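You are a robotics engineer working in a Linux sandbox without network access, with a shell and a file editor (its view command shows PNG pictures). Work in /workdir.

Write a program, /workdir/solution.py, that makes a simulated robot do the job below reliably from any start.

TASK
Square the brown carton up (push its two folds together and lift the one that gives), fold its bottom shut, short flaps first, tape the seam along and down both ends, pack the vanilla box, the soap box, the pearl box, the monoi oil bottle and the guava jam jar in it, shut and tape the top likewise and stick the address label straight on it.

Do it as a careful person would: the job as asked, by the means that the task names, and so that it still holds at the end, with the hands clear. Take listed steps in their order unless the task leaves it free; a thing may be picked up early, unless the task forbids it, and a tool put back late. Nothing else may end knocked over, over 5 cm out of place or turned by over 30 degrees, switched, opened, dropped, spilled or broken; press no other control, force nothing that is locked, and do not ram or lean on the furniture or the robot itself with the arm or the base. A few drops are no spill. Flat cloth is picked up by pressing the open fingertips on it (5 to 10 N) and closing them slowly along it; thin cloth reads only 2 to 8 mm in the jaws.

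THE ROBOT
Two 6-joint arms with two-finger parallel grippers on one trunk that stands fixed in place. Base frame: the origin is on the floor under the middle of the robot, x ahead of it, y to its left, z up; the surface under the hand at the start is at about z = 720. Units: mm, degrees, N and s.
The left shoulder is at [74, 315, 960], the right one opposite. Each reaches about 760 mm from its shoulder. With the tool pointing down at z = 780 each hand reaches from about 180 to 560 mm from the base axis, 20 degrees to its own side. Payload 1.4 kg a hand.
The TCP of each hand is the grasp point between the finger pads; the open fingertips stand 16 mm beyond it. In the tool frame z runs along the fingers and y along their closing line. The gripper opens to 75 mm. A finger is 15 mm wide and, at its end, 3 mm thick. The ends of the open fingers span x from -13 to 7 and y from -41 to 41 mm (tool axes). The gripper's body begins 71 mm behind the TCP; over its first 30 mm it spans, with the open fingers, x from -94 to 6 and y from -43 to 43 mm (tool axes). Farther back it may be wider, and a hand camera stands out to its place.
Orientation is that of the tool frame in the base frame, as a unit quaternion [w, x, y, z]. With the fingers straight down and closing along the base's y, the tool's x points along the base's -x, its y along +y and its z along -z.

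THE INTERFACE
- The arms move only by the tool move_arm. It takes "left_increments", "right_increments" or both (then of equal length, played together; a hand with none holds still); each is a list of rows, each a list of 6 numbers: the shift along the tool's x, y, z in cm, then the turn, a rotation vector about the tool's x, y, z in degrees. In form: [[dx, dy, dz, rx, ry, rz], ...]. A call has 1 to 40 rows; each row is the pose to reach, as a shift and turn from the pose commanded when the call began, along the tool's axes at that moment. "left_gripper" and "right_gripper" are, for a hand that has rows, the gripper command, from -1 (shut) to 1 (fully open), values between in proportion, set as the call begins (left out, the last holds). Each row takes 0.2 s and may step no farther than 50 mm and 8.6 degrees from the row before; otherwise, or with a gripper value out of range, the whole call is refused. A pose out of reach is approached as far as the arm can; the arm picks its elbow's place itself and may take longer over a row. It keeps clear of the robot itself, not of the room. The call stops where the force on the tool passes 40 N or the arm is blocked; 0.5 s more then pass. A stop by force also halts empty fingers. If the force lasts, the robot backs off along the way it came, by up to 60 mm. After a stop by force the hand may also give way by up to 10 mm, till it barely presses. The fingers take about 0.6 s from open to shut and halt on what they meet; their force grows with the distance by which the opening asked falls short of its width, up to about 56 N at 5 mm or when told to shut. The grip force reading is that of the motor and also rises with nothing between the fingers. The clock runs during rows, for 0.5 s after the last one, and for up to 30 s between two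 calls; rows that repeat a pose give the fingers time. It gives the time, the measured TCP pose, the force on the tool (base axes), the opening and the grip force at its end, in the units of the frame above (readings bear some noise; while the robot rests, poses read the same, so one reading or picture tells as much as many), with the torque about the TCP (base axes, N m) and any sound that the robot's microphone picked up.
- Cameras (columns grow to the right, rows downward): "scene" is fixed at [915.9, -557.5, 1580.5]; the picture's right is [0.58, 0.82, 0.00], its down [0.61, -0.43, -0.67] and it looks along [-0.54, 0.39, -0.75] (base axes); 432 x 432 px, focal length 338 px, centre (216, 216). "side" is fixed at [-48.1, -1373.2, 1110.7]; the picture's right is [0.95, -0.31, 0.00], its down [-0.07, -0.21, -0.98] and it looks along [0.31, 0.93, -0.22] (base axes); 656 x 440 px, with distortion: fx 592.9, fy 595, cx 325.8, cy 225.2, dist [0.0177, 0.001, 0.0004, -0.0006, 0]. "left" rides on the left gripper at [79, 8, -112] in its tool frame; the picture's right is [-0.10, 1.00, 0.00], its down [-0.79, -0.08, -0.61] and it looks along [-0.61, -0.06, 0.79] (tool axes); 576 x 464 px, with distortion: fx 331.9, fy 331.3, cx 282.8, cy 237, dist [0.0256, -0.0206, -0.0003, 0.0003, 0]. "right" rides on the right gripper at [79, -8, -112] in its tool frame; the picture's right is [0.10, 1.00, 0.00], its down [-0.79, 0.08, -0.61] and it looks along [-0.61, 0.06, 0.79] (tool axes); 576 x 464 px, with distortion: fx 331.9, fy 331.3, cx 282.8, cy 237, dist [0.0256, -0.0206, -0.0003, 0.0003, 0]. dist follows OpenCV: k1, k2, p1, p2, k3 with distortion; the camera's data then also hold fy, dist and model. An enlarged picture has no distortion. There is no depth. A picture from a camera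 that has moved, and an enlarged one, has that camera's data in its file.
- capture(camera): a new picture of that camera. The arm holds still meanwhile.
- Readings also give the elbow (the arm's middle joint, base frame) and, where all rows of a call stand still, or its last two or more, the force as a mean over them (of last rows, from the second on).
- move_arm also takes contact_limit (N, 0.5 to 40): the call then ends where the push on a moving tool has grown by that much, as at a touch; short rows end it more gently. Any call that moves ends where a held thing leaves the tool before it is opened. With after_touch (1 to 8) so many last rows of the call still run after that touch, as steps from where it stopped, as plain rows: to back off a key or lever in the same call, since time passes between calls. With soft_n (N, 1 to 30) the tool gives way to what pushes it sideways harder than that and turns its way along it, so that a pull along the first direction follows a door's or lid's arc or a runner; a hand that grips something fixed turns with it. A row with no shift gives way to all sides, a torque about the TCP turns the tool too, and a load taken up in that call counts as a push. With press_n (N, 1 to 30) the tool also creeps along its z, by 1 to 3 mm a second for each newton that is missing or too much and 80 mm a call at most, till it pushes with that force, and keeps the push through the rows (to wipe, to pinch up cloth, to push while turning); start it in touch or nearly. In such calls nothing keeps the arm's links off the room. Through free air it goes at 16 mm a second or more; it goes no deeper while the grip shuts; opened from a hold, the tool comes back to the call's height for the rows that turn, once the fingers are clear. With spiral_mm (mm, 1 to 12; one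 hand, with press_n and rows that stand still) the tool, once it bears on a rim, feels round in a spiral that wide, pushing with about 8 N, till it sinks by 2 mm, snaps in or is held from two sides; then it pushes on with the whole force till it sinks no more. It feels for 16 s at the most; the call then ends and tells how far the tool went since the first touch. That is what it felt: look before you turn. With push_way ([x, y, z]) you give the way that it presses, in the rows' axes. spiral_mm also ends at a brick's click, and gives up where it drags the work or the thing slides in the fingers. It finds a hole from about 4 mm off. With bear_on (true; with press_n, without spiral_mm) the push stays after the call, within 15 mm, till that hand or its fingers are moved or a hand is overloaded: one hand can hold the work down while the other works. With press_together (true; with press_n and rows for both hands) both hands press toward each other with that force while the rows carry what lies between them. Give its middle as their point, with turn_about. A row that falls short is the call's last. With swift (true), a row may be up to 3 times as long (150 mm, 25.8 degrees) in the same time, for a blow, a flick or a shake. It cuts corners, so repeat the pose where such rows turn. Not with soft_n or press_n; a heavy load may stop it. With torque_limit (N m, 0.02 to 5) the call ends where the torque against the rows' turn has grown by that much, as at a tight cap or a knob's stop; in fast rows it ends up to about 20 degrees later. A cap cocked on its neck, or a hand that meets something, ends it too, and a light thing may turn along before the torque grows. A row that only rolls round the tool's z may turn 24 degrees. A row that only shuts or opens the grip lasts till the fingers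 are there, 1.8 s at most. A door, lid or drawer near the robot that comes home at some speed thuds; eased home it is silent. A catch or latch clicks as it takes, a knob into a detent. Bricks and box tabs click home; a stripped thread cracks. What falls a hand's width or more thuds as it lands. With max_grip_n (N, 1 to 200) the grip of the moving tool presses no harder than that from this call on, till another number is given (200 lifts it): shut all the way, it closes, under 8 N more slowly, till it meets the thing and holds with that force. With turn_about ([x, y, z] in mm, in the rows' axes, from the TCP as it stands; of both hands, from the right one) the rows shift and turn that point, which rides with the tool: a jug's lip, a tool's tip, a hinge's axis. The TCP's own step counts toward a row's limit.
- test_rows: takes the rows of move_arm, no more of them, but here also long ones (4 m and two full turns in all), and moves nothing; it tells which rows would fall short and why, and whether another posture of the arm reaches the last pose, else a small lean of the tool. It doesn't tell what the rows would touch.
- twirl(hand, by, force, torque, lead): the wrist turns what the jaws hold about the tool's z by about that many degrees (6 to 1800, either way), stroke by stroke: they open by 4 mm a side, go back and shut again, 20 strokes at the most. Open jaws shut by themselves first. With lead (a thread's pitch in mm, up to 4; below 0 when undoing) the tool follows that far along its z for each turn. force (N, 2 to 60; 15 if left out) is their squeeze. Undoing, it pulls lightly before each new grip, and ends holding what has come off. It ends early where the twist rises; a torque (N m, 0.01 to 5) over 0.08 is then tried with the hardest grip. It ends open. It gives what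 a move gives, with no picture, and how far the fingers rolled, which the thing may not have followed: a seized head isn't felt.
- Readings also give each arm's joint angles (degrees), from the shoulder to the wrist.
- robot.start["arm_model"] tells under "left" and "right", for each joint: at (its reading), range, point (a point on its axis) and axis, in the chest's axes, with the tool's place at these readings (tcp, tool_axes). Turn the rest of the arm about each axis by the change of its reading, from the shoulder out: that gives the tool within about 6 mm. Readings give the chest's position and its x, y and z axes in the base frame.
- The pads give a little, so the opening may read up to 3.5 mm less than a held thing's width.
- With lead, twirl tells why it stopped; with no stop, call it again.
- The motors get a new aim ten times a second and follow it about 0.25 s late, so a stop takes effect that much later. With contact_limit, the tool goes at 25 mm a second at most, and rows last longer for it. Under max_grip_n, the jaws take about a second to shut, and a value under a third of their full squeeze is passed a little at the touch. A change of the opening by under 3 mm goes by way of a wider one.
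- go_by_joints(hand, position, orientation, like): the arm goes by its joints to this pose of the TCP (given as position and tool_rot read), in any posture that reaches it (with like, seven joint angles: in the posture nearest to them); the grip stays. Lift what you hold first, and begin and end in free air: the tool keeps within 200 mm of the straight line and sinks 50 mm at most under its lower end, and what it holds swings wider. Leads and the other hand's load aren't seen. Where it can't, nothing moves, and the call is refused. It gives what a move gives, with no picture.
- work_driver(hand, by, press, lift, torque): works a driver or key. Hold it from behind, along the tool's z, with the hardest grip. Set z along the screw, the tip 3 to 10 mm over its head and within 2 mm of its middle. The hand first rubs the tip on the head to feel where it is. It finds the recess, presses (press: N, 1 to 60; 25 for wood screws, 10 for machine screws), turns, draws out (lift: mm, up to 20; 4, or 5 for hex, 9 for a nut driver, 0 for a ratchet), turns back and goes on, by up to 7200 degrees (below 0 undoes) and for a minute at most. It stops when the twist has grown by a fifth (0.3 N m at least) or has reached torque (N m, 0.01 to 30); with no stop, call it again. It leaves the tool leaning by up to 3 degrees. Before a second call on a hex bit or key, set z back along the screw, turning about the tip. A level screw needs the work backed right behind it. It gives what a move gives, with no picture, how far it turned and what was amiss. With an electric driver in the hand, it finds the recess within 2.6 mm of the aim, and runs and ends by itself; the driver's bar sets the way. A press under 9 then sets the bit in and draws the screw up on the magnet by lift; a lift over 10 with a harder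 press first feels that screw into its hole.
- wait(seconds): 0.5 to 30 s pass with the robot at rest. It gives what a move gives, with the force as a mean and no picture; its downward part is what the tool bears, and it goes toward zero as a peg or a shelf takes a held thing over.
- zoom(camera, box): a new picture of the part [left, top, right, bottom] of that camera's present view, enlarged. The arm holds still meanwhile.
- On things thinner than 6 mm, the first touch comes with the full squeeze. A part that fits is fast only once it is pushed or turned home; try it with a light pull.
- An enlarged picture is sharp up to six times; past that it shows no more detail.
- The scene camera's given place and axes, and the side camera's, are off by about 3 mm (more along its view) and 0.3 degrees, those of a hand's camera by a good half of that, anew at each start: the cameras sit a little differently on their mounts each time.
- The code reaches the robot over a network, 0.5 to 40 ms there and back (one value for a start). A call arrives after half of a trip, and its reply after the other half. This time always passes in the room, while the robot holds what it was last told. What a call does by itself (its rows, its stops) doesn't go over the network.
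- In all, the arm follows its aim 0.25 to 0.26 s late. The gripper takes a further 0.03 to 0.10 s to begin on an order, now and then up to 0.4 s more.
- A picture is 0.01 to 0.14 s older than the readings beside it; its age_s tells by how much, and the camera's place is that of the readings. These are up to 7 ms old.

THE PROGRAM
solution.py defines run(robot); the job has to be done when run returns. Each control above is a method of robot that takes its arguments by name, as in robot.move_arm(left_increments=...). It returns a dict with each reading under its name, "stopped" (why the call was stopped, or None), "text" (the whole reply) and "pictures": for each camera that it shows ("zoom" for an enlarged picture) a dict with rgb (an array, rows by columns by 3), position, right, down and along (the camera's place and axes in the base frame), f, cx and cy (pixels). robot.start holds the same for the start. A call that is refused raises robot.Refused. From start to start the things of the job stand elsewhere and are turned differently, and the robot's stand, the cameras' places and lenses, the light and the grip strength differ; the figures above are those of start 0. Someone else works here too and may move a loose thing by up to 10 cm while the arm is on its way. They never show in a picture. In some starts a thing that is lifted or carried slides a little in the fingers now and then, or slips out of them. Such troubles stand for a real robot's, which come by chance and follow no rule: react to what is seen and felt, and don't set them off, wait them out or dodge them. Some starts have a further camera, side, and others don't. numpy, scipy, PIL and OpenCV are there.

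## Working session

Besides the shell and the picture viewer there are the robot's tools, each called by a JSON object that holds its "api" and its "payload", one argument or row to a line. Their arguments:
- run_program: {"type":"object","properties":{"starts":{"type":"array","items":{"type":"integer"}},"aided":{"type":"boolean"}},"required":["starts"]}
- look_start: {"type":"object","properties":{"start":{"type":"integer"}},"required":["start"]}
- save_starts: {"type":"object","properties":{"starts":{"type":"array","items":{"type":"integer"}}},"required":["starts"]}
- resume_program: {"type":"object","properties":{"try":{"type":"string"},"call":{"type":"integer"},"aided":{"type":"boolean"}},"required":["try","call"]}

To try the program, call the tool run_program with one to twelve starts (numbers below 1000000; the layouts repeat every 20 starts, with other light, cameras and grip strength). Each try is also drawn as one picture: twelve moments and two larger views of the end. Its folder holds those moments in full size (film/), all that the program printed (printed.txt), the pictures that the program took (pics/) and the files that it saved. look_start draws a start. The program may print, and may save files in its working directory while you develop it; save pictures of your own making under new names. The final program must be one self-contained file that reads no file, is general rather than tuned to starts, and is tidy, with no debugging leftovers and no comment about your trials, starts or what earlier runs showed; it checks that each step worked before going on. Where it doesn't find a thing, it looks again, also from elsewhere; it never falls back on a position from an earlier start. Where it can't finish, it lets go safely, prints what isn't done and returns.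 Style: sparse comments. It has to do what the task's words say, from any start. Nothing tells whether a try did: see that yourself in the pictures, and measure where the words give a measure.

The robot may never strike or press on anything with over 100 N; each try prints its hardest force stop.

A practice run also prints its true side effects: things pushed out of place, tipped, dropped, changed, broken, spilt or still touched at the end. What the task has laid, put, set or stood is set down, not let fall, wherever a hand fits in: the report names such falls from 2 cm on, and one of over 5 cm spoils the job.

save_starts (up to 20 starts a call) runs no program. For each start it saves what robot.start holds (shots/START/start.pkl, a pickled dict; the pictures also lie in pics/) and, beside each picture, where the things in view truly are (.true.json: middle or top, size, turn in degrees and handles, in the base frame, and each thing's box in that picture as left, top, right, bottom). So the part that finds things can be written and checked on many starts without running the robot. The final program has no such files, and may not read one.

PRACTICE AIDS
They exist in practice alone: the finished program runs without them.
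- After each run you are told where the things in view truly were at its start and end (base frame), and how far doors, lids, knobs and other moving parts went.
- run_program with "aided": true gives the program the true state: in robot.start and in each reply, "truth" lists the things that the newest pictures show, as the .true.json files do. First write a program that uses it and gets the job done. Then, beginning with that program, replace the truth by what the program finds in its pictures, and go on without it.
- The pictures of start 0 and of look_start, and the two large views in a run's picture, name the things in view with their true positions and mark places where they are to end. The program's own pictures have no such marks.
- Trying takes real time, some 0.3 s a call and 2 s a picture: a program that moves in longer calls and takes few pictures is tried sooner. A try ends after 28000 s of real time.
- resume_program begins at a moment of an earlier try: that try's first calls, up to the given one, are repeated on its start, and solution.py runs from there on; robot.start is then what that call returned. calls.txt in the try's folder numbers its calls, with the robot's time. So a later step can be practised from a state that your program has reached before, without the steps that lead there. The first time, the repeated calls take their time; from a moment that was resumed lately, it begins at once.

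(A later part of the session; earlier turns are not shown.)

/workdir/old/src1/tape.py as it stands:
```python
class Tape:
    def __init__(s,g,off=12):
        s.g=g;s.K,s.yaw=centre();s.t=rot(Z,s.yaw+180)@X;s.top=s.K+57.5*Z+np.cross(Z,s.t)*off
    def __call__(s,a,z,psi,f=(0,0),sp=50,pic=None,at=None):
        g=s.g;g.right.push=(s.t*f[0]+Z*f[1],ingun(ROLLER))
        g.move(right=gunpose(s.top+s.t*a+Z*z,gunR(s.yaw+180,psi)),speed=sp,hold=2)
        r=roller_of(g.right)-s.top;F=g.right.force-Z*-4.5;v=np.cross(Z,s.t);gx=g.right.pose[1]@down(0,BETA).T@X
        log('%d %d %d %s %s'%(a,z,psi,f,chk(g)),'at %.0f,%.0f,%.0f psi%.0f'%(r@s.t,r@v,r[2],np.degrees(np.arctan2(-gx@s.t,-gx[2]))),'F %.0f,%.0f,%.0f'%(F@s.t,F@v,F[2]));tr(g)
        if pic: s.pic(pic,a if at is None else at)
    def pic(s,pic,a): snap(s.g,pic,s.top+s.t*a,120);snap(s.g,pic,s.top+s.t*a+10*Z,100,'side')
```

```bash
cd /workdir; cat src/tape.py src/job.py
```

```text
# Shutting the long flaps and taping the seam

ROLLER = vec(141.5, -50.5, 29)
GUN_GRASP = vec(-47, -17, 24)
NOSE_DOWN = np.array([[0, 1, 0], [0, 0, -1], [-1, 0, 0]], float)
WALL = HALF_A + CARD / 2 + 12
# The roller's way: along the seam, above the top, and the gun's lean. Leaning more at the far end, the gun's side
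# plate would meet the edge; leaning less at the near end, its blade cuts the tape.
OVER_END = (145, 72, 24)
FAR_WALL = ((152, 24, 20), (147, -42, 13), (WALL, -42, 13), (WALL, -26, 14), (WALL, -11, 17))
FAR_EDGE = ((142, 4, 22), (134, 20, 26), (116, 20, 28))
NEAR_EDGE = ((-122, 20, 37), (-143, 15, 43), (-144, -11, 48), (-WALL, -11, 48))
NEAR_WALL = ((-WALL, -48, 52),)
CUT = ((-WALL, -48, 44), (-138, -48, 36), (-141, -48, 28))
AWAY = ((-165, -40, 30), (-165, 40, 30))
SEAM_START, HALFWAY, PAST_PIN, SEAM_END = (109, 12, 28), (77, 12, 22), (-62, 12, 32), (-112, 12, 34)
HOLDING = 13
# For the sake of reach, the gun may be skewed and banked a little at the near and the far end
TWISTS = ((0, 0), (5, 0), (0, -7), (5, -7), (9, -7)), ((0, 0), (-5, 0), (-5, 7))


def gun_grasp(place, slant):
    origin, R = standing(place)
    return origin + R @ GUN_GRASP, R @ down(0, slant)


def gun_hold(slant):
    return relative(gun_grasp(0 * X, slant), standing(0 * X))


def roller_pose(carton, hold, twists, a, height, lean):
    (near_skew, near_bank), (far_skew, far_bank) = twists
    skew, bank = np.interp(a, (-120, 120), (near_skew, far_skew)), np.interp(a, (-135, -115, 115, 135), (near_bank, 0, 0, far_bank))
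    return carrying(hold, carton.top(a, 0, height), rz(carton.yaw + skew) @ rx(bank) @ ry(-lean) @ NOSE_DOWN, ROLLER)


def straddle_pose(carton, turn, pitch, height):
    """The open fingers, one on each long flap."""
    return tip(carton.top(-40, 0, height), down(carton.yaw + turn, pitch), vec(6, 0, 16))


def pin_pose(carton, turn, pitch, height):
    return tip(carton.top(50, 48, height), down(carton.yaw + turn, pitch), CORNER)


def tape_share(views, carton, end):
    """How much of the seam (0) or of the wall at one end (-1, 1) is redder along its middle than beside it; None if it is not seen."""
    spots = [(end * (WALL - 12), -depth) for depth in range(12, 36, 4)] if end else [(a, 0) for a in range(-108, 109, 9)]
    points = np.array([[carton.top(a, b, height) for b in (-9, 9, -42, 42)] for a, height in spots])
    normal, redder = (end * rz(carton.yaw) @ X if end else Z), []
    for view in views:
        if unit(view.p - points[0, 0]) @ normal > 0.2:
            colours = view.at(cv2.GaussianBlur(np.float32(view.rgb), (0, 0), 1.5) + 5, points)
            red = np.log(colours[..., 0] / colours[..., 1])
            redder.append(np.where(view.at(view.clear, points).all(1), red[:, :2].max(1) - red[:, 2:].mean(1), -np.inf))
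    redder = np.max(redder + [np.full(len(spots), -np.inf)], 0)
    seen = np.isfinite(redder)
    return (redder[seen] > 0.035).mean() if seen.mean() > 0.4 else None


class Taper(Folder):
    def plan_roller(self, carton, hold):
        """The gun's twists at both ends, and the room that they leave."""
        def score(rows, twist):
            path = [roller_pose(carton, hold, (twist, twist), *at) for at in rows]
            return self.room({"right": path}, 22, alone=True, held=balls)

        balls = KINDS["tape gun"].balls(hold)
        ends = (SEAM_END,) + NEAR_EDGE[1:3] + NEAR_WALL + CUT[-1:] + AWAY, (OVER_END,) + FAR_WALL[:2] + FAR_EDGE[:1]
        plans = [self.choose(lambda twist: score(rows, twist), twists, enough=22, cost=lambda twist: 0.6 * abs(twist[0]) + abs(twist[1]))
                 for rows, twists in zip(ends, TWISTS)]
        twists = [plan[0][0] for plan in plans]
        return twists, min(room for _, room in plans) - 0.3 * np.abs(twists).sum()

    def plan_slant(self, carton):
        def score(slant):
            yield self.plan_roller(carton, gun_hold(slant))[1]
            yield self.gun_room(carton, slant) + 10

        return self.choose(score, (34, 28, 22, 40), enough=22)

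    def plan_beside(self, carton, pose, width, rows, *ranges):
        """How the left hand is best held on the carton while the gun goes through these rows."""
        def score(*option):
            yield self.room({"left": [pose(carton, *option, 90)]}, width, alone=True) + 10
            yield 2 * self.room_to_push("left", pose(carton, *option, 0), (-HOLDING * Z, TIP))
            yield self.room({"left": [pose(carton, *option, height) for height in (0, 25) for _ in rows], "right": guns * 2},
                            {"left": width, "right": 22}, held=KINDS["tape gun"].balls(hold))

        hold = gun_hold(34)
        twists = self.plan_roller(carton, hold)[0]
        guns = [roller_pose(carton, hold, twists, *at) for at in rows]
        return self.choose(score, *ranges, enough=22)

    def plan_straddle(self, carton):
        return self.plan_beside(carton, straddle_pose, 60, (HALFWAY,), (0, -10, -20, 15, -30), (50, 55, 45))

    def plan_pin(self, carton):
        return self.plan_beside(carton, pin_pose, 0, (PAST_PIN,) + CUT[-1:] + AWAY, (-90, -70, -50), (38, 46, 28))

    def gun_room(self, carton, slant):
        pose = gun_grasp(self.places["tape gun"], slant)
        path = [pose, hover(pose), shifted(pose, 100 * Z)]
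        return self.room({"right": path}, 50, ("carton", "table", "tape gun"), True, [carton.bulk()])

    def tape_room(self, carton):
        carton = carton.moved(flaps=carton.flaps * [[0], [1]] + [[90], [0]])
        yield self.plan_slant(carton)[1]
        yield self.plan_flaps(carton, False)[1] + 8
        yield self.plan_straddle(carton)[1]
        yield self.plan_pin(carton)[1] + 16

    def fold_long(self, side, option, start, weight=0.0):
        """Folds a long flap. The other hand pushes against that, and the carton goes where it yields; or it presses down."""
        carton, other = self.carton, self.arm[OTHER[side]]
        angles = [start] + [angle for angle in (10, 20, 31, 43, 56, 72, 90) if angle > min(start + 5, 80)]
        for before, angle in zip(angles, angles[1:]):
            normal = carton.on_flap(flap_of(carton, side, False), (before + angle) / 2, 0)[1]
            if not weight and before < 50:
                self.carton = slid(carton, b=other.miss @ rz(carton.yaw)[:, 1])
            self.arm[side].push = -6.5 * normal, TIP
            other.push = (3 if weight else 6.5) * normal * vec(1, 1, 0) - weight * Z, TIP
            moved = self.move(**{side: flap_pose(self.carton, side, False, option, angle), other.side: other.aim}, speed=80, hold=1)
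            if not moved or (angle < 60 and (self.arm[side].miss - other.miss * (not weight)) @ normal > 22):
                return False
        return True

    def crease_long(self, first):
        """Folds the long flaps one after the other and holds them; let go, they spring back only halfway."""
        def angle(side):
            return self.carton.flaps[0, flap_of(self.carton, side, False)]

        second = OTHER[first]
        options = self.come_to_flaps(False, {first: 74, second: 35 if angle(second) < 20 else 10})
        folded = self.fold_long(first, options[first], angle(first))
        if folded:
            self.relax(second)
            self.arm[first].push = -12 * Z, TIP
            self.move(**{first: self.arm[first].aim, second: [flap_pose(self.carton, second, False, options[second], angle(second), *at)
                                                              for at in ((35, 14), (74, 14), (74, 0))]}, speed=80)
            folded = self.fold_long(second, options[second], angle(second), 14)
        if folded:
            self.wait(20)
        self.relax()
        way = ((75, 4), (55, 8), (35, 20), (20, 60)) if folded else ((20, 30), (10, 60))
        self.move(**{side: [flap_pose(self.carton, side, False, options[side], at, gap=gap) for at, gap in way] for side in SIGN}, speed=80)
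        self.carton.flaps[0, ::2] = 53 if folded else 15
        self.note_carton(self.carton)
        if not folded:
            self.see_carton("left", "right", loose=(1.5, 25, 4))

    def see_gun(self):
        """Looks how the gun lies in the hand; gives how well that fits."""
        gun = self.right
        gun.held = NOTHING
        view = self.shoot("left")
        gun.hold, quality = find_gun(view, gun.pose, gun.hold)
        gun.held = KINDS["tape gun"].balls(gun.hold)
        return quality

    def fetch_gun(self):
        """Brings the gun to the far end of the seam, before the camera of the left hand; gives its twists."""
        def plan():
            twists, room = self.plan_roller(self.carton, self.right.hold)
            watching = shifted(straddle_pose(self.carton, -15, 52, 95), 15 * self.carton.outward(2))
            return {"left": watching, "right": roller_pose(self.carton, self.right.hold, twists, *OVER_END)}, room

        for _ in range(8):
            try:
                slant = self.plan_slant(self.carton)[0][0]
                if not self.pick("right", "tape gun", lambda place: gun_grasp(place, slant), 50, 22, 200):
                    if not self.gun_fell:
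                        self.gun_rest = self.places["tape gun"]
                    continue
                room = self.approach(plan, {"left": 75, "right": None}, loose=(1.5, 14, 4))
                if self.see_gun() > 0.2 and self.plan_roller(self.carton, self.right.hold)[1] > min(room, 6) - 8:
                    return self.plan_roller(self.carton, self.right.hold)[0]
                self.put("right", "tape gun", self.gun_rest, 50)
            except Slipped:
                self.gun_fell = True
                self.find_dropped("right", "tape gun")
        raise Trouble("the tape gun does not stay in the hand")

    def shut_long(self, straddle):
        """Presses both long flaps down with the left hand and tells whether they are shut."""
        sprung = self.carton.flaps[0, ::2].min() < 70
        self.go("left", straddle_pose(self.carton, *straddle, 55), speed=80)
        self.settle("left")
        for height, width, weight in ((38, 75, 0), (25, 75, 5), (12, 64, 9), (0, 50, HOLDING)):
            self.left.push = -weight * Z * (sprung or height == 0), TIP
            self.go("left", straddle_pose(self.carton, *straddle, height), width, speed=35, hold=1)
        self.carton.flaps[0] = 90
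        return abs(self.left.miss[2] + 2) < 9

    def tape(self):
        """Runs the tape up the far wall, along the seam and down the near wall, while the left hand keeps the carton still."""
        def roller():
            p, R = gun.pose
            return (p + R @ point - self.carton.top(0, 0, 0)) @ rz(self.carton.yaw)

        def roll(rows, onward=0, weight=0, against=0):
            gun.push = rz(self.carton.yaw) @ vec(onward, 0, -weight), point
            if self.left.push:
                self.left.push = rz(self.carton.yaw) @ vec(against, 0, -HOLDING), TIP
            self.move(self.left.aim if self.left.push else None,
                      [roller_pose(self.carton, gun.hold, twists, *row) for row in rows], speed=50, turn=20, hold=1)

        gun, twists = self.right, self.fetch_gun()
        point, straddle = gun.hold[0] + gun.hold[1] @ ROLLER, self.plan_straddle(self.carton)[0]
        roll(FAR_WALL[:1])
        self.settle("right")
        if not (self.carton.shutting and self.shut_long(straddle)):
            return
        roll(FAR_WALL[1:3])
        roll(FAR_WALL[2:3], -5, against=3)
        sag = np.clip(FAR_WALL[2][1] - roller()[2], -5, 12)
        roll([(a, height + sag, lean) for a, height, lean in FAR_WALL[3:]], -5, against=3)
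        self.carton = slid(self.carton, np.clip(roller()[0] + 1.5 - WALL, -15, 15))
        for inward in (0, 12, 24):
            roll(FAR_EDGE, -0.5)
            a = FAR_EDGE[-1][0] + np.clip(SEAM_START[0] - roller()[0], -20, 5) - inward
            roll([(a, 18, SEAM_START[2]), (a, *SEAM_START[1:])], -0.5)
            roll([(a, *SEAM_START[1:])], -1, 8)
            if roller()[2] > 1:
                break
        roll([HALFWAY], -1.5, 9, 1)
        self.relax("left")
        self.go("left", [straddle_pose(self.carton, *straddle, 20), shifted(straddle_pose(self.carton, *straddle, 50), rz(self.carton.yaw) @ vec(-30, 130, 0))])
        self.home("left")
        roll([PAST_PIN], -1, 8)
        pin = self.plan_pin(self.carton)[0]
        self.travel("left", pin_pose(self.carton, *pin, 45), 0)
        self.go("left", pin_pose(self.carton, *pin, 0), speed=50)
        self.left.push, a = (-HOLDING * Z, TIP), SEAM_END[0] + 14
        for part in (1, 0.8, 0):
            roll([(a, *SEAM_END[1:])], 0, 7)
            a += part * np.clip(SEAM_END[0] - roller()[0], -20, 5)
        for outward in (0, 10, 20):
            roll([(a - outward, height, lean) for a, height, lean in NEAR_EDGE[:-1]])
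            if roller()[2] < -4:
                break
        roll(NEAR_EDGE[-1:])
        roll(NEAR_EDGE[-1:], 5, 0.5, -4)
        roll(NEAR_WALL, 5, 1, -4)
        roll(CUT, 5.5, 1, -4)
        roll(AWAY)

    def to_taping(self):
        self.bring(self.tape_room, self.edge_range(430, 90), (-140, -110, -170, -80, -200, -50, -230), (5, 0, 10, -5, 15, -10, 20),
                   lift=15 * (self.carton.stance == "legs"), enough=20)

    def taped(self):
        """Whether tape shows along the seam and down both ends."""
        self.home()
        shut, sprung = (self.carton.moved(flaps=np.array([[angle, 90, angle, 90], self.carton.flaps[1]])) for angle in (90, 53))
        self.note_carton(shut)
        self.see_carton(loose=(1.5, 1, 4), others=[sprung])
        carton = self.carton
        if carton.flaps[0, ::2].mean() < 75:
            return False
        views = [self.look("right", carton.top(-70, 0, -20), 330, 0, 22), self.zoom(carton.top(0, 0, -20), 190)]
        shares = [tape_share(views, carton, end) for end in (-1, 0, 1)]
        return all(share is None or share > 0.7 for share in shares)

    def seal(self):
        for first in ("left", "right") * 3:
            if not self.carton.shutting:
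                self.crease_long(first)
            if not self.carton.shutting:
                continue
            try:
                self.tape()
                self.relax()
                self.go("left", shifted(self.left.pose, 60 * Z))
                self.put("right", "tape gun", self.gun_rest, 50)
            except Slipped:
                self.relax()
                self.go("left", shifted(self.left.pose, 60 * Z))
                self.home("left")
                self.gun_fell = True
                self.find_dropped("right", "tape gun")
            if self.taped():
                return
        raise Trouble("the seam is not taped from end to end")


STAGES = (
    ("squaring the carton", ("survey", "square")),
    ("folding its bottom shut", ("stand_up", "fold_short")),
    ("taping the bottom", ("to_taping", "seal")),
    ("packing", ("turn_over", "pack_all")),
    ("shutting the top", ("to_short", "fold_short")),
    ("taping the top", ("to_taping", "seal")),
    ("labelling", ("to_label", "label")),
)


def run(robot):
    packer = Packer(robot)
    for k, (_, steps) in enumerate(STAGES):
        try:
            for step in steps:
                getattr(packer, step)()
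        except (Trouble, robot.Refused) as trouble:
            print("Stopped: %s. Not done: %s." % (trouble, ", ".join(what for what, _ in STAGES[k:])))
            try:
                packer.give_up()
            except (Trouble, robot.Refused) as trouble:
                print("The hands are not clear: %s." % trouble)
            return
    print("The parcel is packed, taped and labelled.")
```

```bash
cd /workdir; cat src/work.py src/body.py src/dev.py src/exp.py
```

```text
# Keeping track of the carton and the things

FOUND = 0.33
STATIONS = ((340, 0, 0), (330, -55, 28), (330, 45, 20), (430, -25, -10), (300, 40, -10), (380, -30, 38), (260, -80, 10))
SKIN = np.array(list(itertools.product(np.linspace(-1, 1, 9), (0,), np.linspace(-1, 1, 4))))


def offset(a, b, period=360):
    """How far two places are apart, a degree counting as 2 mm."""
    return max(np.linalg.norm((a - b)[:2]), 2 * abs(wrap(a[2] - b[2], period)) if period else 0)


def hover(pose):
    """A pose above a grasp from which the hand's camera sees the thing."""
    return shifted(backed(pose, 55), 50 * Z)


class Bench(Looker):
    def __init__(self, robot):
        super().__init__(robot)
        self.carton = self.edge = self.gun_rest = None
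        self.places, self.gun_fell = {}, False

    def note_carton(self, carton):
        self.carton = carton
        self.blocks["carton"] = [carton.bulk()]

    def note(self, name, place):
        self.places[name] = place
        self.blocks[name] = KINDS[name].blocks(place)

    def free(self, carton):
        """How far the carton is from the other things and, with a little overhang, from the table's edge."""
        points = np.vstack([centre + (SKIN * half) @ R.T for centre, R, half in carton.blocks()])
        foot = points[points[:, 2] < TABLE + 12, 0].min() - self.edge
        return min(self.distance(np.column_stack([points, np.full(len(points), 3)]), ("carton",)), foot + 40)

    def match_carton(self, views, guesses, loose):
        """The carton in these views, or None; the first guess is the likeliest."""
        def fit(start, *reaches):
            return fit_carton(views, start, (0.2, 0.2, 0.2) if start.walls < 5 else loose, reaches)

        def best():
            return max(fits, key=lambda found: support(views, found[0]))

        fits = [fit(guesses[0], 16, 9, 5, 3)]
        if fits[0][1] < 0.75:
            fits += [fit(rough_carton(views, guess, (130, 130, 36)), 12, 7, 5, 3) for guess in guesses]
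        if best()[0].walls > 5 and (max(loose) > 10 or (best()[1] < 0.75 and max(loose) > 1)):
            fits.append(fit(scan_angles(views, best()[0]), 7, 5, 3))
        carton, share, doubt = best()
        return carton if share > (0.6 if offset(carton.place, guesses[0].place) < 12 else 0.72) and doubt < 1.5 else None

    def see_carton(self, *hands, loose=(1.5, 6, 4), others=(), just_seen=False):
        """Finds the carton anew, if need be from elsewhere; tells how far it was from where it was thought to be."""
        guess = self.carton
        middle = guess.bulk()[0]
        views = [self.zoom(middle, 290)] + [self.shoot(side) for side in hands if not self.arm[side].laden]
        carton, went = self.match_carton(views, [guess, *others], loose), 0
        if carton is None and just_seen and support(views, guess, within=5) >= 0:
            return 0
        for turn in (0, 35, -35):
            if carton is None:
                views = [self.look(side, middle, 430, turn, 10) for side, arm in self.arm.items() if not len(arm.held)]
                self.home()
                carton, went = self.match_carton([self.zoom(middle, 350)] + views, [guess, *others], loose), 100
        if carton is None:
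            raise Trouble("the carton is not to be found")
        self.note_carton(carton)
        return max(offset(carton.place, guess.place), went)

    def approach(self, plan, width=0, **options):
        """Takes the hands to the poses that the plan gives first, till the carton is still where the plan had it."""
        for attempt in range(5):
            goals, choice = plan()
            self.arrive(goals, width)
            if self.see_carton(*goals, just_seen=attempt > 0, **options) < 18:
                return choice
        raise Trouble("the carton does not stay in its place")

    def search(self, side, names, around, span, views):
        """Notes where these things are, and looks from elsewhere for those that the views don't show."""
        stations = [(dx, turn) for turn in (0, 40, -40) for dx in (-0.45, 0.45)]
        names = list(names)
        while True:
            for name in list(names):
                place, quality = find(views, name, around, (*span, 180))
                twins = [n for n in self.places if n != name and n in self.blocks and offset(self.places[n], place, 0) < 28]
                if quality > FOUND and not twins:
                    self.note(name, place)
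                    names.remove(name)
            if not names:
                return
            if not stations:
                raise Trouble("not to be found: " + ", ".join(names))
            dx, turn = stations.pop(0)
            views = views[-1:] + [self.look(side, vec(around[0] + dx * span[0], around[1], TABLE + 30), 380, turn, 0)]

    def see_thing(self, side, name):
        """Looks for a thing from where the hand is, then from elsewhere; True if it was about where it was thought to be."""
        guess, period, aim, view = self.places[name], KINDS[name].period, self.arm[side].aim, self.shoot(side)
        place, quality = find([view], name, guess, (21, 21, 16))
        if quality < FOUND + 0.1:
            self.search(side, [name], guess, (150, 150), [view, self.zoom(vec(*guess[:2], TABLE + 30), 220)])
            place = self.places[name]
        self.note(name, vec(*place[:2], guess[2] + (period and wrap(place[2] - guess[2], period))))
        return offset(place, guess, period) < 30 and apart(aim, self.arm[side].aim)[0] < 1

    def pick(self, side, name, grasp, opening, width, force):
        """Tries to take hold of a thing, by the grasp for its place, and to lift it a little."""
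        arm, kind = self.arm[side], KINDS[name]
        self.arrive({side: hover(grasp(self.places[name]))}, opening)
        if not self.see_thing(side, name):
            return False
        place = self.places[name]
        pose = grasp(place)
        self.go(side, [shifted(backed(pose, 15), 35 * Z), shifted(pose, 25 * Z)], speed=100)
        self.settle(side)
        self.go(side, pose, speed=50)
        self.settle(side)
        arm.hold = relative(arm.pose, standing(place + wrap(heading(arm.pose[1][:, 1]) - place[2], 90) * Z))
        if abs(self.grip(side, 0, force) - width + 1.5) > 5:
            self.grip(side, opening)
            self.go(side, [shifted(pose, 45 * Z), hover(pose)])
            return False
        arm.thing, arm.load, arm.held = name, (kind.weight * Z, arm.hold[0] + arm.hold[1] @ kind.middle), kind.balls(arm.hold)
        del self.blocks[name]
        self.go(side, shifted(pose, 40 * Z), speed=60)
        self.go(side, shifted(pose, 100 * Z), speed=100)
        return True

    def find_dropped(self, side, name):
        arm = self.arm[side]
        p, R = arm.pose
        under = (p + R @ arm.hold[0]) * [1, 1, 0]
        self.relax(side)
        self.let_go(side, 60)
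        self.go(side, shifted(arm.aim, 50 * Z))
        self.blocks[name] = [(under + TABLE * Z, np.eye(3), vec(1, 1, 0) * KINDS[name].size[0] / 2 + 70 * Z)]
        views = [self.look(side, under + (TABLE + 30) * Z, 380), self.zoom(under + (TABLE + 30) * Z, 260)]
        self.search(side, [name], under, (170, 170), views)

    def let_go(self, side, opening):
        self.grip(side, opening)
        self.arm[side].load, self.arm[side].held = None, NOTHING

    def lower(self, side, pose):
        """Sets down what the hand holds, from just above this pose; False if it is held up on the way."""
        arm = self.arm[side]
        self.settle(side)
        load, arm.load = arm.load, None
        self.go(side, shifted(pose, -1.5 * Z), speed=35, hold=1)
        arm.load = load
        return arm.pose[0][2] < pose[0][2] + 10

    def put(self, side, name, place, opening):
        pose = carrying(self.arm[side].hold, *standing(place))
        self.arrive({side: shifted(pose, 100 * Z)})
        self.go(side, shifted(pose, 20 * Z), speed=100)
        self.lower(side, pose)
        self.let_go(side, opening)
        self.note(name, place)
        self.go(side, [shifted(pose, 45 * Z), hover(pose)], speed=100)

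    def calibrate_arms(self):
        """Looks at the flat carton from several sides with each hand, which shows how far the readings are off."""
        for _ in range(3):
            middle = self.carton.floor(0, -85, 10)
            self.scene_error = np.zeros(6)
            views = [self.zoom(middle, 290)]
            for side, s in SIGN.items():
                views += [self.look(side, middle + 70 * s * Y * (turn < 0), far, s * turn, pitch) for far, turn, pitch in STATIONS]
                self.home(side)
            moved = self.see_carton()
            sightings = [(view, (view.p, view.R), locate_camera(view, self.carton)) for view in views]
            sightings = [sighting for sighting in sightings if sighting[2] is not None]
            if moved < 18 and all(sum(view.name == side for view, _, _ in sightings) >= 4 for side in SIGN):
                cal, self.scene_error, carton = calibrate(sightings, self.carton)
                self.note_carton(carton)
                for side, arm in self.arm.items():
                    q = arm.motor(*arm.aim)
                    arm.cal = cal[side]
                    arm.aim = true_pose(side, q, 0, arm.cal)
                return [view for view, _, _ in sightings]
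        raise Trouble("the hands' cameras do not show the carton clearly")

    def survey(self):
        self.blocks["unknown"] = [(vec(500, 0, TABLE + 40), np.eye(3), vec(400, 700, 42))]
        wholes = [self.masked(self.scene)]
        self.home()
        wholes.insert(0, self.zoom(vec(450, 0, TABLE), 3000))
        self.edge = table_edge(wholes)
        self.note_carton(rough_carton(wholes, Carton((self.edge + 170, 70, 0)), (110, 220, 36)))
        foot = vec(self.edge + 390, self.carton.floor(0, -60, 0)[1], 0)
        self.blocks["poster"] = poster_blocks(foot - 25 * X)
        self.see_carton()
        views = self.calibrate_arms()
        self.edge = table_edge(wholes + views)
        self.blocks["poster"] = poster_blocks(poster_foot(views, foot))
        for side, names, across in (("left", ["label", "guava jam jar", "monoi oil bottle", "soap box", "pearl box"], 370),
                                    ("right", ["tape gun", "vanilla box"], -400)):
            around = vec(self.edge + 210, foot[1] + across, 0)
            views = [self.look(side, around + vec(dx, 0, TABLE + 30), 400, 0, -5) for dx in (-100, 70)]
            self.home(side)
            self.search(side, names, around, (220, 260), [self.zoom(around + (TABLE + 30) * Z, 300)] + views)
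        del self.blocks["unknown"]
        self.gun_rest = self.places["tape gun"]


# Shapes for keeping clear: balls (x, y, z, radius) for the robot, blocks (centre, axes, half size) for the rest

def beads(a, b, r, r2=None):
    r2 = r if r2 is None else r2
    n = int(np.linalg.norm(np.subtract(b, a)) / (0.55 * (r + r2))) + 2
    return np.linspace(np.r_[a, r], np.r_[b, r2], n)


PALM = np.vstack([beads((x, -29, -85), (x, 29, -85), 15) for x in (-80, -55, -30, -8)]
                 + [beads((-44, 0, -115), (-44, 0, -170), 31), beads((10, 0, -92), (70, 0, -115), 9), [[85, 0, -122, 21]]])
FINGER = np.vstack([beads((3, 2, 12), (-3, 14, -58), 4, 13), beads((-10, 2, 12), (-50, 8, -35), 4, 9),
                    beads((-50, 8, -35), (-85, 14, -58), 9, 13), beads((-15, 6, -15), (-40, 14, -58), 7, 13)])


def hand_balls(width):
    finger = FINGER + [0, width / 2, 0, 0]
    return np.vstack([PALM, finger, finger * [1, -1, 1, 1]])


def placed(balls, p, R):
    centres = np.einsum("...ij,nj->...ni", R, balls[:, :3]) + p[..., None, :]
    return np.concatenate([centres, np.broadcast_to(balls[:, 3:], centres.shape[:-1] + (1,))], -1)


def link_balls(side, q):
    _, _, (shoulder, elbow, wrist, swivel) = forward(side, q)
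    bend = rz(-SIGN[side] * q[..., 0]) @ Y
    knee = elbow + rz(-SIGN[side] * q[..., 0]) @ ry(q[..., 1] + q[..., 2] - 90) @ Z * 60
    motor = swivel + 62 * np.cross(unit(swivel - wrist), bend)
    rods = []
    for a, b, r, n in ((shoulder, elbow, 48, 6), (knee, wrist, 44, 7), (wrist, motor, 38, 4), (swivel, motor, 36, 2)):
        centres = a[..., None, :] + np.linspace(0, 1, n)[:, None] * (b - a)[..., None, :]
        rods.append(np.concatenate([centres, np.full(centres.shape[:-1] + (1,), r)], -1))
    return np.concatenate(rods, -2)


def gap(a, b):
    """The least gap between two sets of balls, for each pose of a stack."""
    p, q = a[..., :3], b[..., :3]
    square = (p * p).sum(-1)[..., :, None] + (q * q).sum(-1)[..., None, :] - 2 * p @ np.swapaxes(q, -1, -2)
    return (np.sqrt(np.maximum(square, 0)) - a[..., :, None, 3] - b[..., None, :, 3]).min((-1, -2))


def block_gap(balls, blocks):
    """The least gap between balls and blocks, for each pose of a stack."""
    centre, R, half = (np.array(part) for part in zip(*blocks))
    points = balls[..., :3].reshape(-1, 3)
    x, y, z = (abs(points @ R[:, :, k].T - (centre * R[:, :, k]).sum(1)) - half[:, k] for k in range(3))
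    d = np.sqrt(sum(np.maximum(v, 0) ** 2 for v in (x, y, z))) + np.minimum(np.maximum(np.maximum(x, y), z), 0)
    return (d.min(1).reshape(balls.shape[:-1]) - balls[..., 3]).min(-1)


CORNERS = np.array(list(itertools.product((-1, 1), repeat=3)), float)


def corners(block):
    centre, R, half = block
    return centre + (CORNERS * half) @ R.T


def block_balls(block, r):
    """Balls that fill a block."""
    centre, R, half = block
    r = min(r, half.min())
    grid = np.array(list(itertools.product(*(np.linspace(r - h, h - r, int(1.4 * (h - r) / r + 1.9)) for h in half))))
    return np.column_stack([centre + grid @ R.T, np.full(len(grid), r * 1.15)])


import time, pickle, sys, zlib, traceback
np.set_printoptions(precision=1, suppress=True, linewidth=220)
LOG = open('log.txt', 'w')
def log(*a): print(*a, file=LOG, flush=True)
STD = ('position','tool_rot','wrist_force','moment','gripper_width','finger_force','joint angles','elbow','chest','clock','allow a turn','mean force','stops so far')
TRUTH = {}
NOW = {'clock': 0, 'n': 0, 'truth': [], 'shot': 0, 'ang': {}}
VIEWS = []
def I(v): return ','.join('%d' % round(x) for x in np.ravel(v))
class Counted:
    def __init__(self, robot): self.r = robot; self.see(robot.start)
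    def see(self, r):
        NOW['clock'] = r.get('clock', NOW['clock'])
        if 'truth' in r: NOW['truth'] = r['truth']
        for t in r.get('truth', []): TRUTH[t['name']] = dict(t, n=NOW['n'])
    def __getattr__(self, k):
        a = getattr(self.r, k)
        if k in ('start', 'Refused'): return a
        def f(*x, **kw):
            NOW['n'] += 1
            r = a(*x, **kw); self.see(r)
            e = [l for l in r['text'].split('\n') if l and not any(k in l.split(':')[0] for k in STD)]
            if e and k not in ('zoom', 'capture'): log('  !', NOW['clock'], [x[:160] for x in e])
            return r
        return f
import types
sys.modules['sol'] = _M = types.ModuleType('sol')
for _c in [c for c in list(globals().values()) if isinstance(c, type) and c.__module__ == Arm.__module__]: _c.__module__ = 'sol'; setattr(_M, _c.__name__, _c)
def keep(name, obj):
    open(name + '.pkz', 'wb').write(zlib.compress(pickle.dumps(obj), 1))
def plain(v): return dict(v.__dict__, maps={})
def changes():
    out = []
    for t in sorted(NOW['truth'], key=lambda t: t['name']):
        w = t['name'].split()
        if w[0] == 'brown' and len(w) > 2: n, v, tol = ''.join(x[0] for x in w[2:]), vec(t.get('now', 0)), 1.5
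        elif 'centre' in t: n, v, tol = w[0][:4], vec(*t['centre'], t.get('yaw', 0), t.get('tilt', 0)), 2.5
        else: continue
        if n not in ('lw', 'bw') and (n not in NOW['ang'] or abs(NOW['ang'][n] - v).max() > tol): NOW['ang'][n] = v; out.append(n + '=' + I(v))
    return ' '.join(out)
def hook(cls, name, after):
    old = getattr(cls, name)
    def new(self, *a, **k):
        r = old(self, *a, **k); after(self, r, a, k); return r
    setattr(cls, name, new)
def caller():
    return '/'.join('/'.join(f.name for f in traceback.extract_stack()[:-1] if f.name not in ('new', 'go', 'caller', '<lambda>', 'run', 'play', '<listcomp>', '<module>', 'moved_', 'chose_', 'saw_', 'shot_') and f.name[0] != '_' and 'run' not in f.name and f.name != 'main').split('/')[-2:])
def moved_(g, r, a, k):
    k = dict(k, **dict(zip(SIGN, a)))
    lead = lambda m: np.linalg.norm(m.told[0] - forward(m.side, m.q)[0])
    log('m%d t%d' % (NOW['n'], NOW['clock']), caller(), *['%s e%s F%s' % (s[0], I(m.miss), I(m.force)) + ' w%d' % m.width * (len(m.held) > 0) + ' L%d' % lead(m) * int(lead(m) > 80) for s, m in g.arm.items() if k.get(s) is not None], roller_true(g), changes() if not roller_true(g) else re.sub(r'blue=\S* ?', '', changes()))
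def shot_(g, r, a, k):
    NOW['shot'] += 1; r.id = NOW['shot']; r.arms = {s: (m.pose, m.hold, m.width, m.aim) for s, m in g.arm.items()}
    keep('v%03d' % r.id, (plain(r), dict(TRUTH), g.carton and g.carton.__dict__, dict(g.places), NOW['n'], caller()))
def chose_(g, r, a, k):
    if not any(f.name in ('lookout', 'plan_roller', 'make_room', 'choose', 'plan_turn', 'short_room', 'slot_room', 'tape_room') for f in traceback.extract_stack()): log('  choose', caller(), [I(x) if not isinstance(x, (str, tuple)) else x for x in r[0]], '%.0f' % r[1])
SHARES = []
def saw_(g, r, a, k):
    c = g.carton; s = '/'.join('%d' % (100 * x) for x in SHARES); SHARES.clear(); log('  SAW v%d' % NOW['shot'], s, c.stance, c.place, 'w%.0f' % c.walls, I(c.flaps[0]), I(c.flaps[1]), 'off %.0f' % r, changes())
hook(Mover, 'grip', lambda g, r, a, k: a[1] == 0 and log('  grip %s %.1f' % (a[0], r)))
hook(Mover, 'move', moved_); hook(Looker, 'zoom', shot_); hook(Looker, 'shoot', shot_); hook(Mover, 'choose', chose_); hook(Bench, 'see_carton', saw_)
def _spy(name, fmt):
    old = globals()[name]
    def new(*a, **k):
        r = old(*a, **k); log('  ' + name, fmt(r, a)); return r
    globals()[name] = new
_fit = fit_carton
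def fit_carton(*a, **k):
    r = _fit(*a, **k); SHARES.append(r[1]); return r
_spy('find', lambda r, a: '%s %s %.2f v%s' % (a[1], r[0], r[1], [getattr(v, 'id', 0) for v in a[0]]))
STEPS = [s for _, ss in STAGES for s in ss]
def play(cls, robot, steps, resume=None):
    """steps: names of methods (or (name, args)); resume: (run, index) goes on after that many steps."""
    first = 0
    if resume:
        state, NOW_, T = pickle.loads(zlib.decompress(open('/workdir/runs/%s/ck%02d.pkz' % resume, 'rb').read()))
        NOW.update(NOW_); TRUTH.update(T); first = resume[1]
        g = cls.__new__(cls); g.__dict__.update(state); g.robot = Counted(robot); g.take(robot.start)
        for o, d in ((g, dict(gun_rest=g.places['tape gun'], gun_fell=False, homes={s: home_pose(s, 0) for s in SIGN})), (g.left, dict(gripped=0, unsure=False)), (g.right, dict(gripped=0, unsure=False))):
            for a, b in d.items(): o.__dict__.setdefault(a, b)
    else: g = cls(Counted(robot))
    try:
        for k, step in list(enumerate(steps))[first:]:
            name, *args = step if isinstance(step, tuple) else (step,)
            t = time.process_time(); log('== %d %s' % (k, name))
            name(g) if callable(name) else getattr(g, name)(*args)
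            keep('ck%02d' % (k + 1), ({a: b for a, b in g.__dict__.items() if a != 'robot'}, NOW, TRUTH))
            log('== ck%02d call %d t%d cpu %.0f %s' % (k + 1, NOW['n'], NOW['clock'], time.process_time() - t, time.strftime('%H:%M:%S')))
    except Exception:
        log(traceback.format_exc()[-900:]); print(traceback.format_exc()[-200:])
        try: g.give_up()
        except Exception: log(traceback.format_exc()[-900:])
    return g
def gun_true(t, R0):
    from scipy.optimize import least_squares
    c, h = vec(*t['centre']), vec(*t['handles'][0])
    def f(r):
        R = from_rotvec(r) @ R0
        return np.r_[R @ vec(-94, -15, 0) - (h - c), np.degrees(np.arccos(R[2, 2])) - t['tilt'], wrap(heading(R[:, 0]) - t['yaw']) * np.hypot(*R[:2, 0])]
    R = from_rotvec(least_squares(f, np.zeros(3)).x) @ R0
    return c - R @ vec(0, 0, 29), R
def roller_true(g):
    """true roller in the true carton's frame, its bank, and the roller as reckoned in the reckoned carton's frame"""
    if not (g.right.laden and 'blue tape gun' in TRUTH and 'brown carton' in TRUTH): return ''
    c, pose, hold, t = g.carton, g.right.pose, g.right.hold, TRUTH['brown carton']
    p, R = pose[0] + pose[1] @ hold[0], pose[1] @ hold[1]
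    if R[2, 0] > -0.5: return ''
    pt, Rt = gun_true(TRUTH['blue tape gun'], R)
    yaw = c.yaw + wrap(t['yaw'] - c.yaw, 180); b = rz(yaw) @ Y; s = np.sign((vec(*t['centre']) - c.centre) @ b)
    ct = c.moved(np.r_[(vec(*t['centre']) - s * (rz(yaw) @ vec(-85 * np.cos(np.radians(c.walls)), 87, 0)))[:2], yaw])
    return 'T[%s b%d] R[%s]' % (I((pt + Rt @ ROLLER - ct.top(0, 0, 0)) @ rz(yaw)), round(np.degrees(np.arcsin(Rt[2, 2]))), I((p + R @ ROLLER - c.top(0, 0, 0)) @ rz(c.yaw)))
hook(Taper, 'see_gun', lambda g, r, a, k: log('  GUN v%d q%.2f' % (NOW['shot'], r), roller_true(g)))
def run(robot):
    log(time.strftime('%H:%M:%S'))
    g=play(Packer,robot,STEPS)
```

```bash
cd /workdir; cat src/pack.py
```

```text
# Packing and labelling

FLOOR = TABLE + 6
# For each thing: its place in the carton and how far it leans as it goes in, then the height, width and force of the grip
SLOTS = {
    "vanilla box": ((48, -45, -11), 21, 36, 20),
    "soap box": ((78, 40, 12), 21, 46, 20),
    "pearl box": ((78, -30, -9), 23, 52, 20),
    "monoi oil bottle": ((-2, -45, -8), 60, 36, 30),
    "guava jam jar": ((15, -2, 0), 57, 38, 30),
}
# The pitches, and the shifts along the thing, with which it may be gripped
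GRIPS = {
    "vanilla box": ((30, 38, 46), (0, 12)),
    "soap box": ((40, 34, 46), (-6, -14)),
    "pearl box": ((40, 34, 46), (-6, -14)),
    "monoi oil bottle": ((4, 9, 0), (0,)),
    "guava jam jar": ((7, 11, 4), (0,)),
}


def good_grasp(name, place, pitch, along, skew=0):
    return vec(*place[:2], TABLE + SLOTS[name][1]) + along * rz(place[2]) @ X, down(place[2] + skew, pitch)


def opening(name, skew=0):
    return 75 if skew else min(SLOTS[name][2] + 24, 75)


def slot_path(carton, name, pitch, along, turn, tilt):
    """From above the flaps down to the thing's place; it enters near the middle and tilted, for the sake of reach."""
    (a, b, lean), height, width, _ = SLOTS[name]
    a, b = a + along, b - height * np.sin(np.radians(lean))
    height += FLOOR - TABLE + width / 2 * np.sin(np.radians(abs(lean)))

    def pose(a, b, up, tilt):
        return carton.floor(a, b, height + up), rz(carton.yaw) @ rx(lean * (up < 100)) @ down(turn, pitch + tilt)

    return [pose(a + 1.2 * tilt, 0, 215, tilt), pose(a + tilt, 0.2 * b, 145, 0.7 * tilt), pose(a + 0.5 * tilt, 0.8 * b, 78, 0.3 * tilt),
            pose(a, b, 20, 0), pose(a, b, 0, 0)]


def gapes(view, carton):
    """Whether the carton is open at the top, where a shut one is evenly bright; None if that is hidden."""
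    points = np.array([carton.floor(a, b, HEIGHT + FLAP) for a in range(-105, 106, 15) for b in (-70, -55, -40, 40, 55, 70)])
    light = view.at(cv2.GaussianBlur(np.float32(view.rgb), (0, 0), 2), points).sum(1)[view.at(view.clear, points) > 0]
    return np.percentile(light, 10) < 0.7 * np.percentile(light, 90) if len(light) > 45 else None


def label_grasp(place, turn, roll, inward=12, up=1.0):
    return tip(vec(*place[:2], TABLE + 75 + up) + rz(place[2]) @ X * (inward - 57), down(place[2] + turn, 60) @ rz(roll))


# The label hangs from the fingers: its far end touches first, then it is bowed down. Along, height and pitch.
LAYING = ((-25, 110, 62), (-25, 80, 62), (-25, 66, 62), (-32, 55, 62), (-42, 42, 62), (-50, 26, 60), (-54, 16, 56))
LEAVING = ((-62, 15, 56), (-70, 16, 56), (-80, 18, 56), (-105, 22, 56))
LABEL_B = 37


def label_pose(carton, turn, roll, a, height, pitch):
    return tip(carton.top(a, LABEL_B, height), down(carton.yaw + turn, pitch) @ rz(roll), TIP * X)


def dab_pose(carton, way, lean, turn, height, a=28, b=LABEL_B):
    return touching(carton.top(a, b, height), leaning(carton.yaw + way, lean) @ down(carton.yaw + turn), Z)


class Packer(Taper):
    def plan_pick(self, side, name, *grip):
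        """The heading from which the thing is best gripped so, and the room that leaves."""
        def score(yaw):
            pose = good_grasp(name, vec(*place[:2], yaw), *grip)
            return self.room({side: [pose, hover(pose), shifted(pose, 70 * Z)]}, opening(name, *grip[2:]), ("table", name), True)

        place, period = self.places[name], KINDS[name].period
        return self.choose(score, place[2] + np.arange(0, 360, period) if period else heading(place - base(side)) + vec(0, 25, -25, 50, -50, 75, -75))

    def plan_slot(self, carton, side, name, pitch, along):
        panels = carton.blocks()[:8]

        def score(turn, tilt):
            return self.room({side: slot_path(carton, name, pitch, along, turn, tilt)}, SLOTS[name][2] + 8, alone=True, also=panels) + 8

        return self.choose(score, (0,), (0, 12, 24), cost=lambda turn, tilt: 0.1 * tilt)

    def slot_room(self, carton, side, *names):
        for name in names:
            yield self.choose(lambda *grip: self.plan_slot(carton, side, name, *grip)[1], *GRIPS[name])[1]

    def plan_pack(self, side, name):
        def score(*grip):
            yield self.plan_pick(side, name, *grip)[1]
            yield self.plan_slot(self.carton, side, name, *grip)[1]

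        return self.choose(score, *GRIPS[name])

    def take_good(self, side, name, grip):
        self.places[name][2] = self.plan_pick(side, name, *grip)[0][0]
        return self.pick(side, name, lambda place: good_grasp(name, place, *grip), opening(name, *grip[2:]), *SLOTS[name][2:])

    def restage(self, side, name):
        """Moves a thing to where it can be gripped as its place in the carton needs; closing jaws turn what lies askew."""
        def score(x, y, turn):
            self.places[name] = place = vec(x, y, heading(vec(x, y, 0) - base(side)) + turn)
            pose = good_grasp(name, place, *grip[:2])
            yield self.distance(placed(KINDS[name].filling, *standing(place)), (name,)) - 10
            yield self.room({side: [pose, shifted(pose, 100 * Z)]}, 70, ("table", name), True)
            yield self.plan_pack(side, name)[1]

        start, long = self.places[name], KINDS[name].size[0] > 100
        grip = self.choose(lambda *grip: self.plan_pick(side, name, *grip)[1], (10, 20, 30, 40, 47), (0, -25, 25, -45)[:4 * long or 1], (0, -15, 15, -30, 30)[:5 * long or 1],
                           cost=lambda pitch, along, skew: 0.1 * (pitch + abs(along) + 2 * abs(skew)))[0]
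        next(score(*self.choose(score, self.edge + vec(45, 80, 120, 160, 200, 250), SIGN[side] * vec(330, 280, 380, 430, 230, 480, 530, 180), (0, 30, -30))[0]))
        place, self.places[name] = self.places[name], start
        if self.take_good(side, name, grip):
            self.put(side, name, place, opening(name))
            return True

    def stow(self, side, name, grip):
        def plan():
            option = self.plan_slot(self.carton, side, name, *grip)[0]
            return {side: slot_path(self.carton, name, *grip, *option)[0]}, option

        option = self.approach(plan, None)
        planned = slot_path(self.carton, name, *grip, *option)
        self.go(side, planned[0])
        self.settle(side)
        self.go(side, planned[1], speed=80)
        for along in (0, -8, 8, 0):
            path = [shifted(pose, along * self.carton.outward(1)) for pose in planned]
            self.go(side, path[2:4], speed=80)
            if self.lower(side, path[4]):
                break
            self.arm[side].bias = np.zeros(6)
        self.let_go(side, SLOTS[name][2] + 8)
        self.go(side, path[3::-1], speed=100)

    def pack(self, side, name):
        staged = 0
        for _ in range(10):
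            grip, room = self.plan_pack(side, name)
            try:
                if room < 3 - 4 * staged:
                    staged += bool(self.restage(side, name))
                elif self.take_good(side, name, grip):
                    return self.stow(side, name, grip)
            except Slipped:
                self.find_dropped(side, name)
        raise Trouble("the %s is not packed" % name)

    def turn_over(self):
        for _ in range(4):
            before = self.carton
            self.turn_carton(OVER, lambda carton: self.slot_room(carton, "right", "vanilla box"),
                             self.edge_range(400, 110), (-40, 0, -80, 40), (0, 10, -10))
            self.carton.flaps[1] = 90
            self.home()
            self.see_carton(loose=(1.5, 8, 1), others=[self.carton.moved(before.place)])
            turned = gapes(self.zoom(self.carton.top(0, 0, 0), 220), self.carton)
            if turned or (turned is None and gapes(self.look("right", self.carton.top(0, 0, FLAP), 300, 0, 22), self.carton)):
                return
            self.note_carton(before.moved(self.carton.place))
        raise Trouble("the carton does not turn over")

    def pack_all(self):
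        """The right hand puts the vanilla box at the far end; the carton is then turned about for the left hand."""
        names = list(SLOTS)
        for side, some, yaw in (("right", names[:1], 0), ("left", names[1:], -180)):
            s = SIGN[side]
            self.note_carton(self.carton.facing(yaw))
            self.bring(lambda carton: self.slot_room(carton, side, *some[::-1]),
                       self.edge_range(400, 100), s * vec(100, 60, 140, 20, -20, 180), -s * vec(30, 20, 40, 10, 50), lift=0)
            for name in some:
                self.pack(side, name)

    def to_short(self):
        self.bring(self.short_room, self.edge_range(400, 95), (0, 30, -30, 60, -60), (-90, -80, -100), lift=0)

    def plan_dab(self, carton, turn, roll):
        lefts = [label_pose(carton, turn, roll, *at) for at in (LAYING[-1], LEAVING[-1])]
        ranges = (90, 120, 60), (36,), (60, 30, 90)
        return self.choose(lambda *option: self.room({"left": lefts, "right": [dab_pose(carton, *option, h) for h in (0, 0)]}, {"left": 10, "right": 0}) - 10,
                           *ranges, enough=10)

    def plan_label(self, carton):
        def score(turn, roll):
            grasp = label_grasp(self.places["label"], turn, roll)
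            yield self.room({"left": [grasp, hover(grasp), shifted(grasp, 120 * Z)]}, 22, ("label", "table", "carton"), True, [carton.bulk()])
            yield self.room({"left": [label_pose(carton, turn, roll, *at) for at in LAYING[::3] + LEAVING[-1:]]}, 10, alone=True)
            yield self.plan_dab(carton, turn, roll)[1]

        return self.choose(score, (0, -12, 12), (90, -90), enough=10, cost=lambda turn, roll: 0.3 * abs(turn) + (roll < 0))

    def to_label(self):
        self.note_carton(self.carton.facing(0))
        if self.plan_label(self.carton)[1] < 5:
            self.turn_carton(SLIDE, lambda carton: [self.plan_label(carton.moved(flaps=self.carton.flaps))[1] + 3],
                             self.edge_range(430, 110), (40, 0, 80, -40, 120), (-15, -5, -25, 5))
            self.carton.flaps[:] = 90
            self.see_carton(loose=(1, 1, 1))

    def take_label(self):
        for _ in range(4):
            turn, roll = self.plan_label(self.carton)[0]
            self.arrive({"left": hover(label_grasp(self.places["label"], turn, roll))}, 22)
            if self.see_thing("left", "label"):
                break
        place = self.places["label"]
        self.go("left", label_grasp(place, turn, roll, -15, 4), speed=80)
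        self.settle("left")
        self.go("left", label_grasp(place, turn, roll), speed=40)
        self.settle("left")
        self.grip("left", 0, 30)
        self.go("left", [label_grasp(place, turn, roll, *at) for at in ((9, 16), (2, 41), (-18, 120))], speed=35)
        self.left.held = beads((0, 0, 10), vec(80, 0, -67) @ down(0, 60) @ rz(roll), 30)
        return turn, roll

    def lay_label(self, turn, roll):
        """Lays the label on a long flap; the right hand holds it there while the left draws out of the glue."""
        self.approach(lambda: ({"left": label_pose(self.carton, turn, roll, *LAYING[0])}, None), None, loose=(1, 1, 1))
        carton = self.carton
        self.go("left", label_pose(carton, turn, roll, *LAYING[1]))
        self.settle("left")
        self.go("left", [label_pose(carton, turn, roll, *at) for at in LAYING[2:]], speed=30, hold=1)
        self.left.held = NOTHING
        dab = self.plan_dab(carton, turn, roll)[0]
        self.travel("right", dab_pose(carton, *dab, 45, b=-20), 0)
        self.go("right", [dab_pose(carton, *dab, 35), dab_pose(carton, *dab, 12)], speed=80)
        self.settle("right")
        self.right.push = -8 * Z, TIP
        self.go("right", dab_pose(carton, *dab, 0), speed=30, hold=2)
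        self.grip("left", 10)
        self.go("left", [label_pose(carton, turn, roll, *at) for at in LEAVING], speed=20)
        self.go("left", shifted(self.left.aim, rz(carton.yaw) @ vec(-10, 60, 50)))
        self.home("left")
        self.relax()
        self.go("right", dab_pose(carton, *dab, 70))
        self.home("right")

    def press_label(self, place):
        def pose(option, height, along):
            return dab_pose(self.carton, *option, height, a + along, b)

        a, b, _ = (place - self.carton.place) * [1, 1, 0] @ rz(self.carton.yaw)
        option = self.choose(lambda *option: self.room({"right": [pose(option, height, along) for height in (0, 45) for along in (-48, 48)]}, alone=True),
                             (90, 60, 30), (36,), (60, 30, 90))[0]
        self.travel("right", pose(option, 45, 48), 0)
        for along in np.linspace(48, -48, 6):
            self.go("right", pose(option, 12, along), speed=80)
            self.right.push = -6 * Z, TIP
            self.go("right", pose(option, 0, along), speed=30, hold=2)
            self.relax()
            self.go("right", pose(option, 15, along))
        self.go("right", pose(option, 70, -48))
        self.home()

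    def label(self):
        for _ in range(3):
            self.lay_label(*self.take_label())
            middle = self.carton.top(0, LABEL_B, 0)
            views = [self.zoom(middle, 170), self.look("left", middle, 300, 0, -10)]
            self.home()
            place, quality = find(views, "label", (*middle[:2], self.carton.yaw), (60, 60, 180), middle[2] - 75)
            if quality > FOUND:
                self.press_label(place)
                if abs(wrap(place[2] - self.carton.yaw, 90)) > 10:
                    raise Trouble("the label is askew")
                return
        raise Trouble("the label is not on the carton")

    def give_up(self):
        """Takes the hands off the work, puts back what they hold and clears them away."""
        self.relax()
        for side, arm in self.arm.items():
            self.go(side, shifted(arm.pose, 50 * Z), None if arm.load else max(arm.width, 30), speed=60)
        for side, arm in self.arm.items():
            if arm.load:
                self.put(side, arm.thing, self.gun_rest if arm.thing == "tape gun" else self.places[arm.thing], 75)
        self.home()
```

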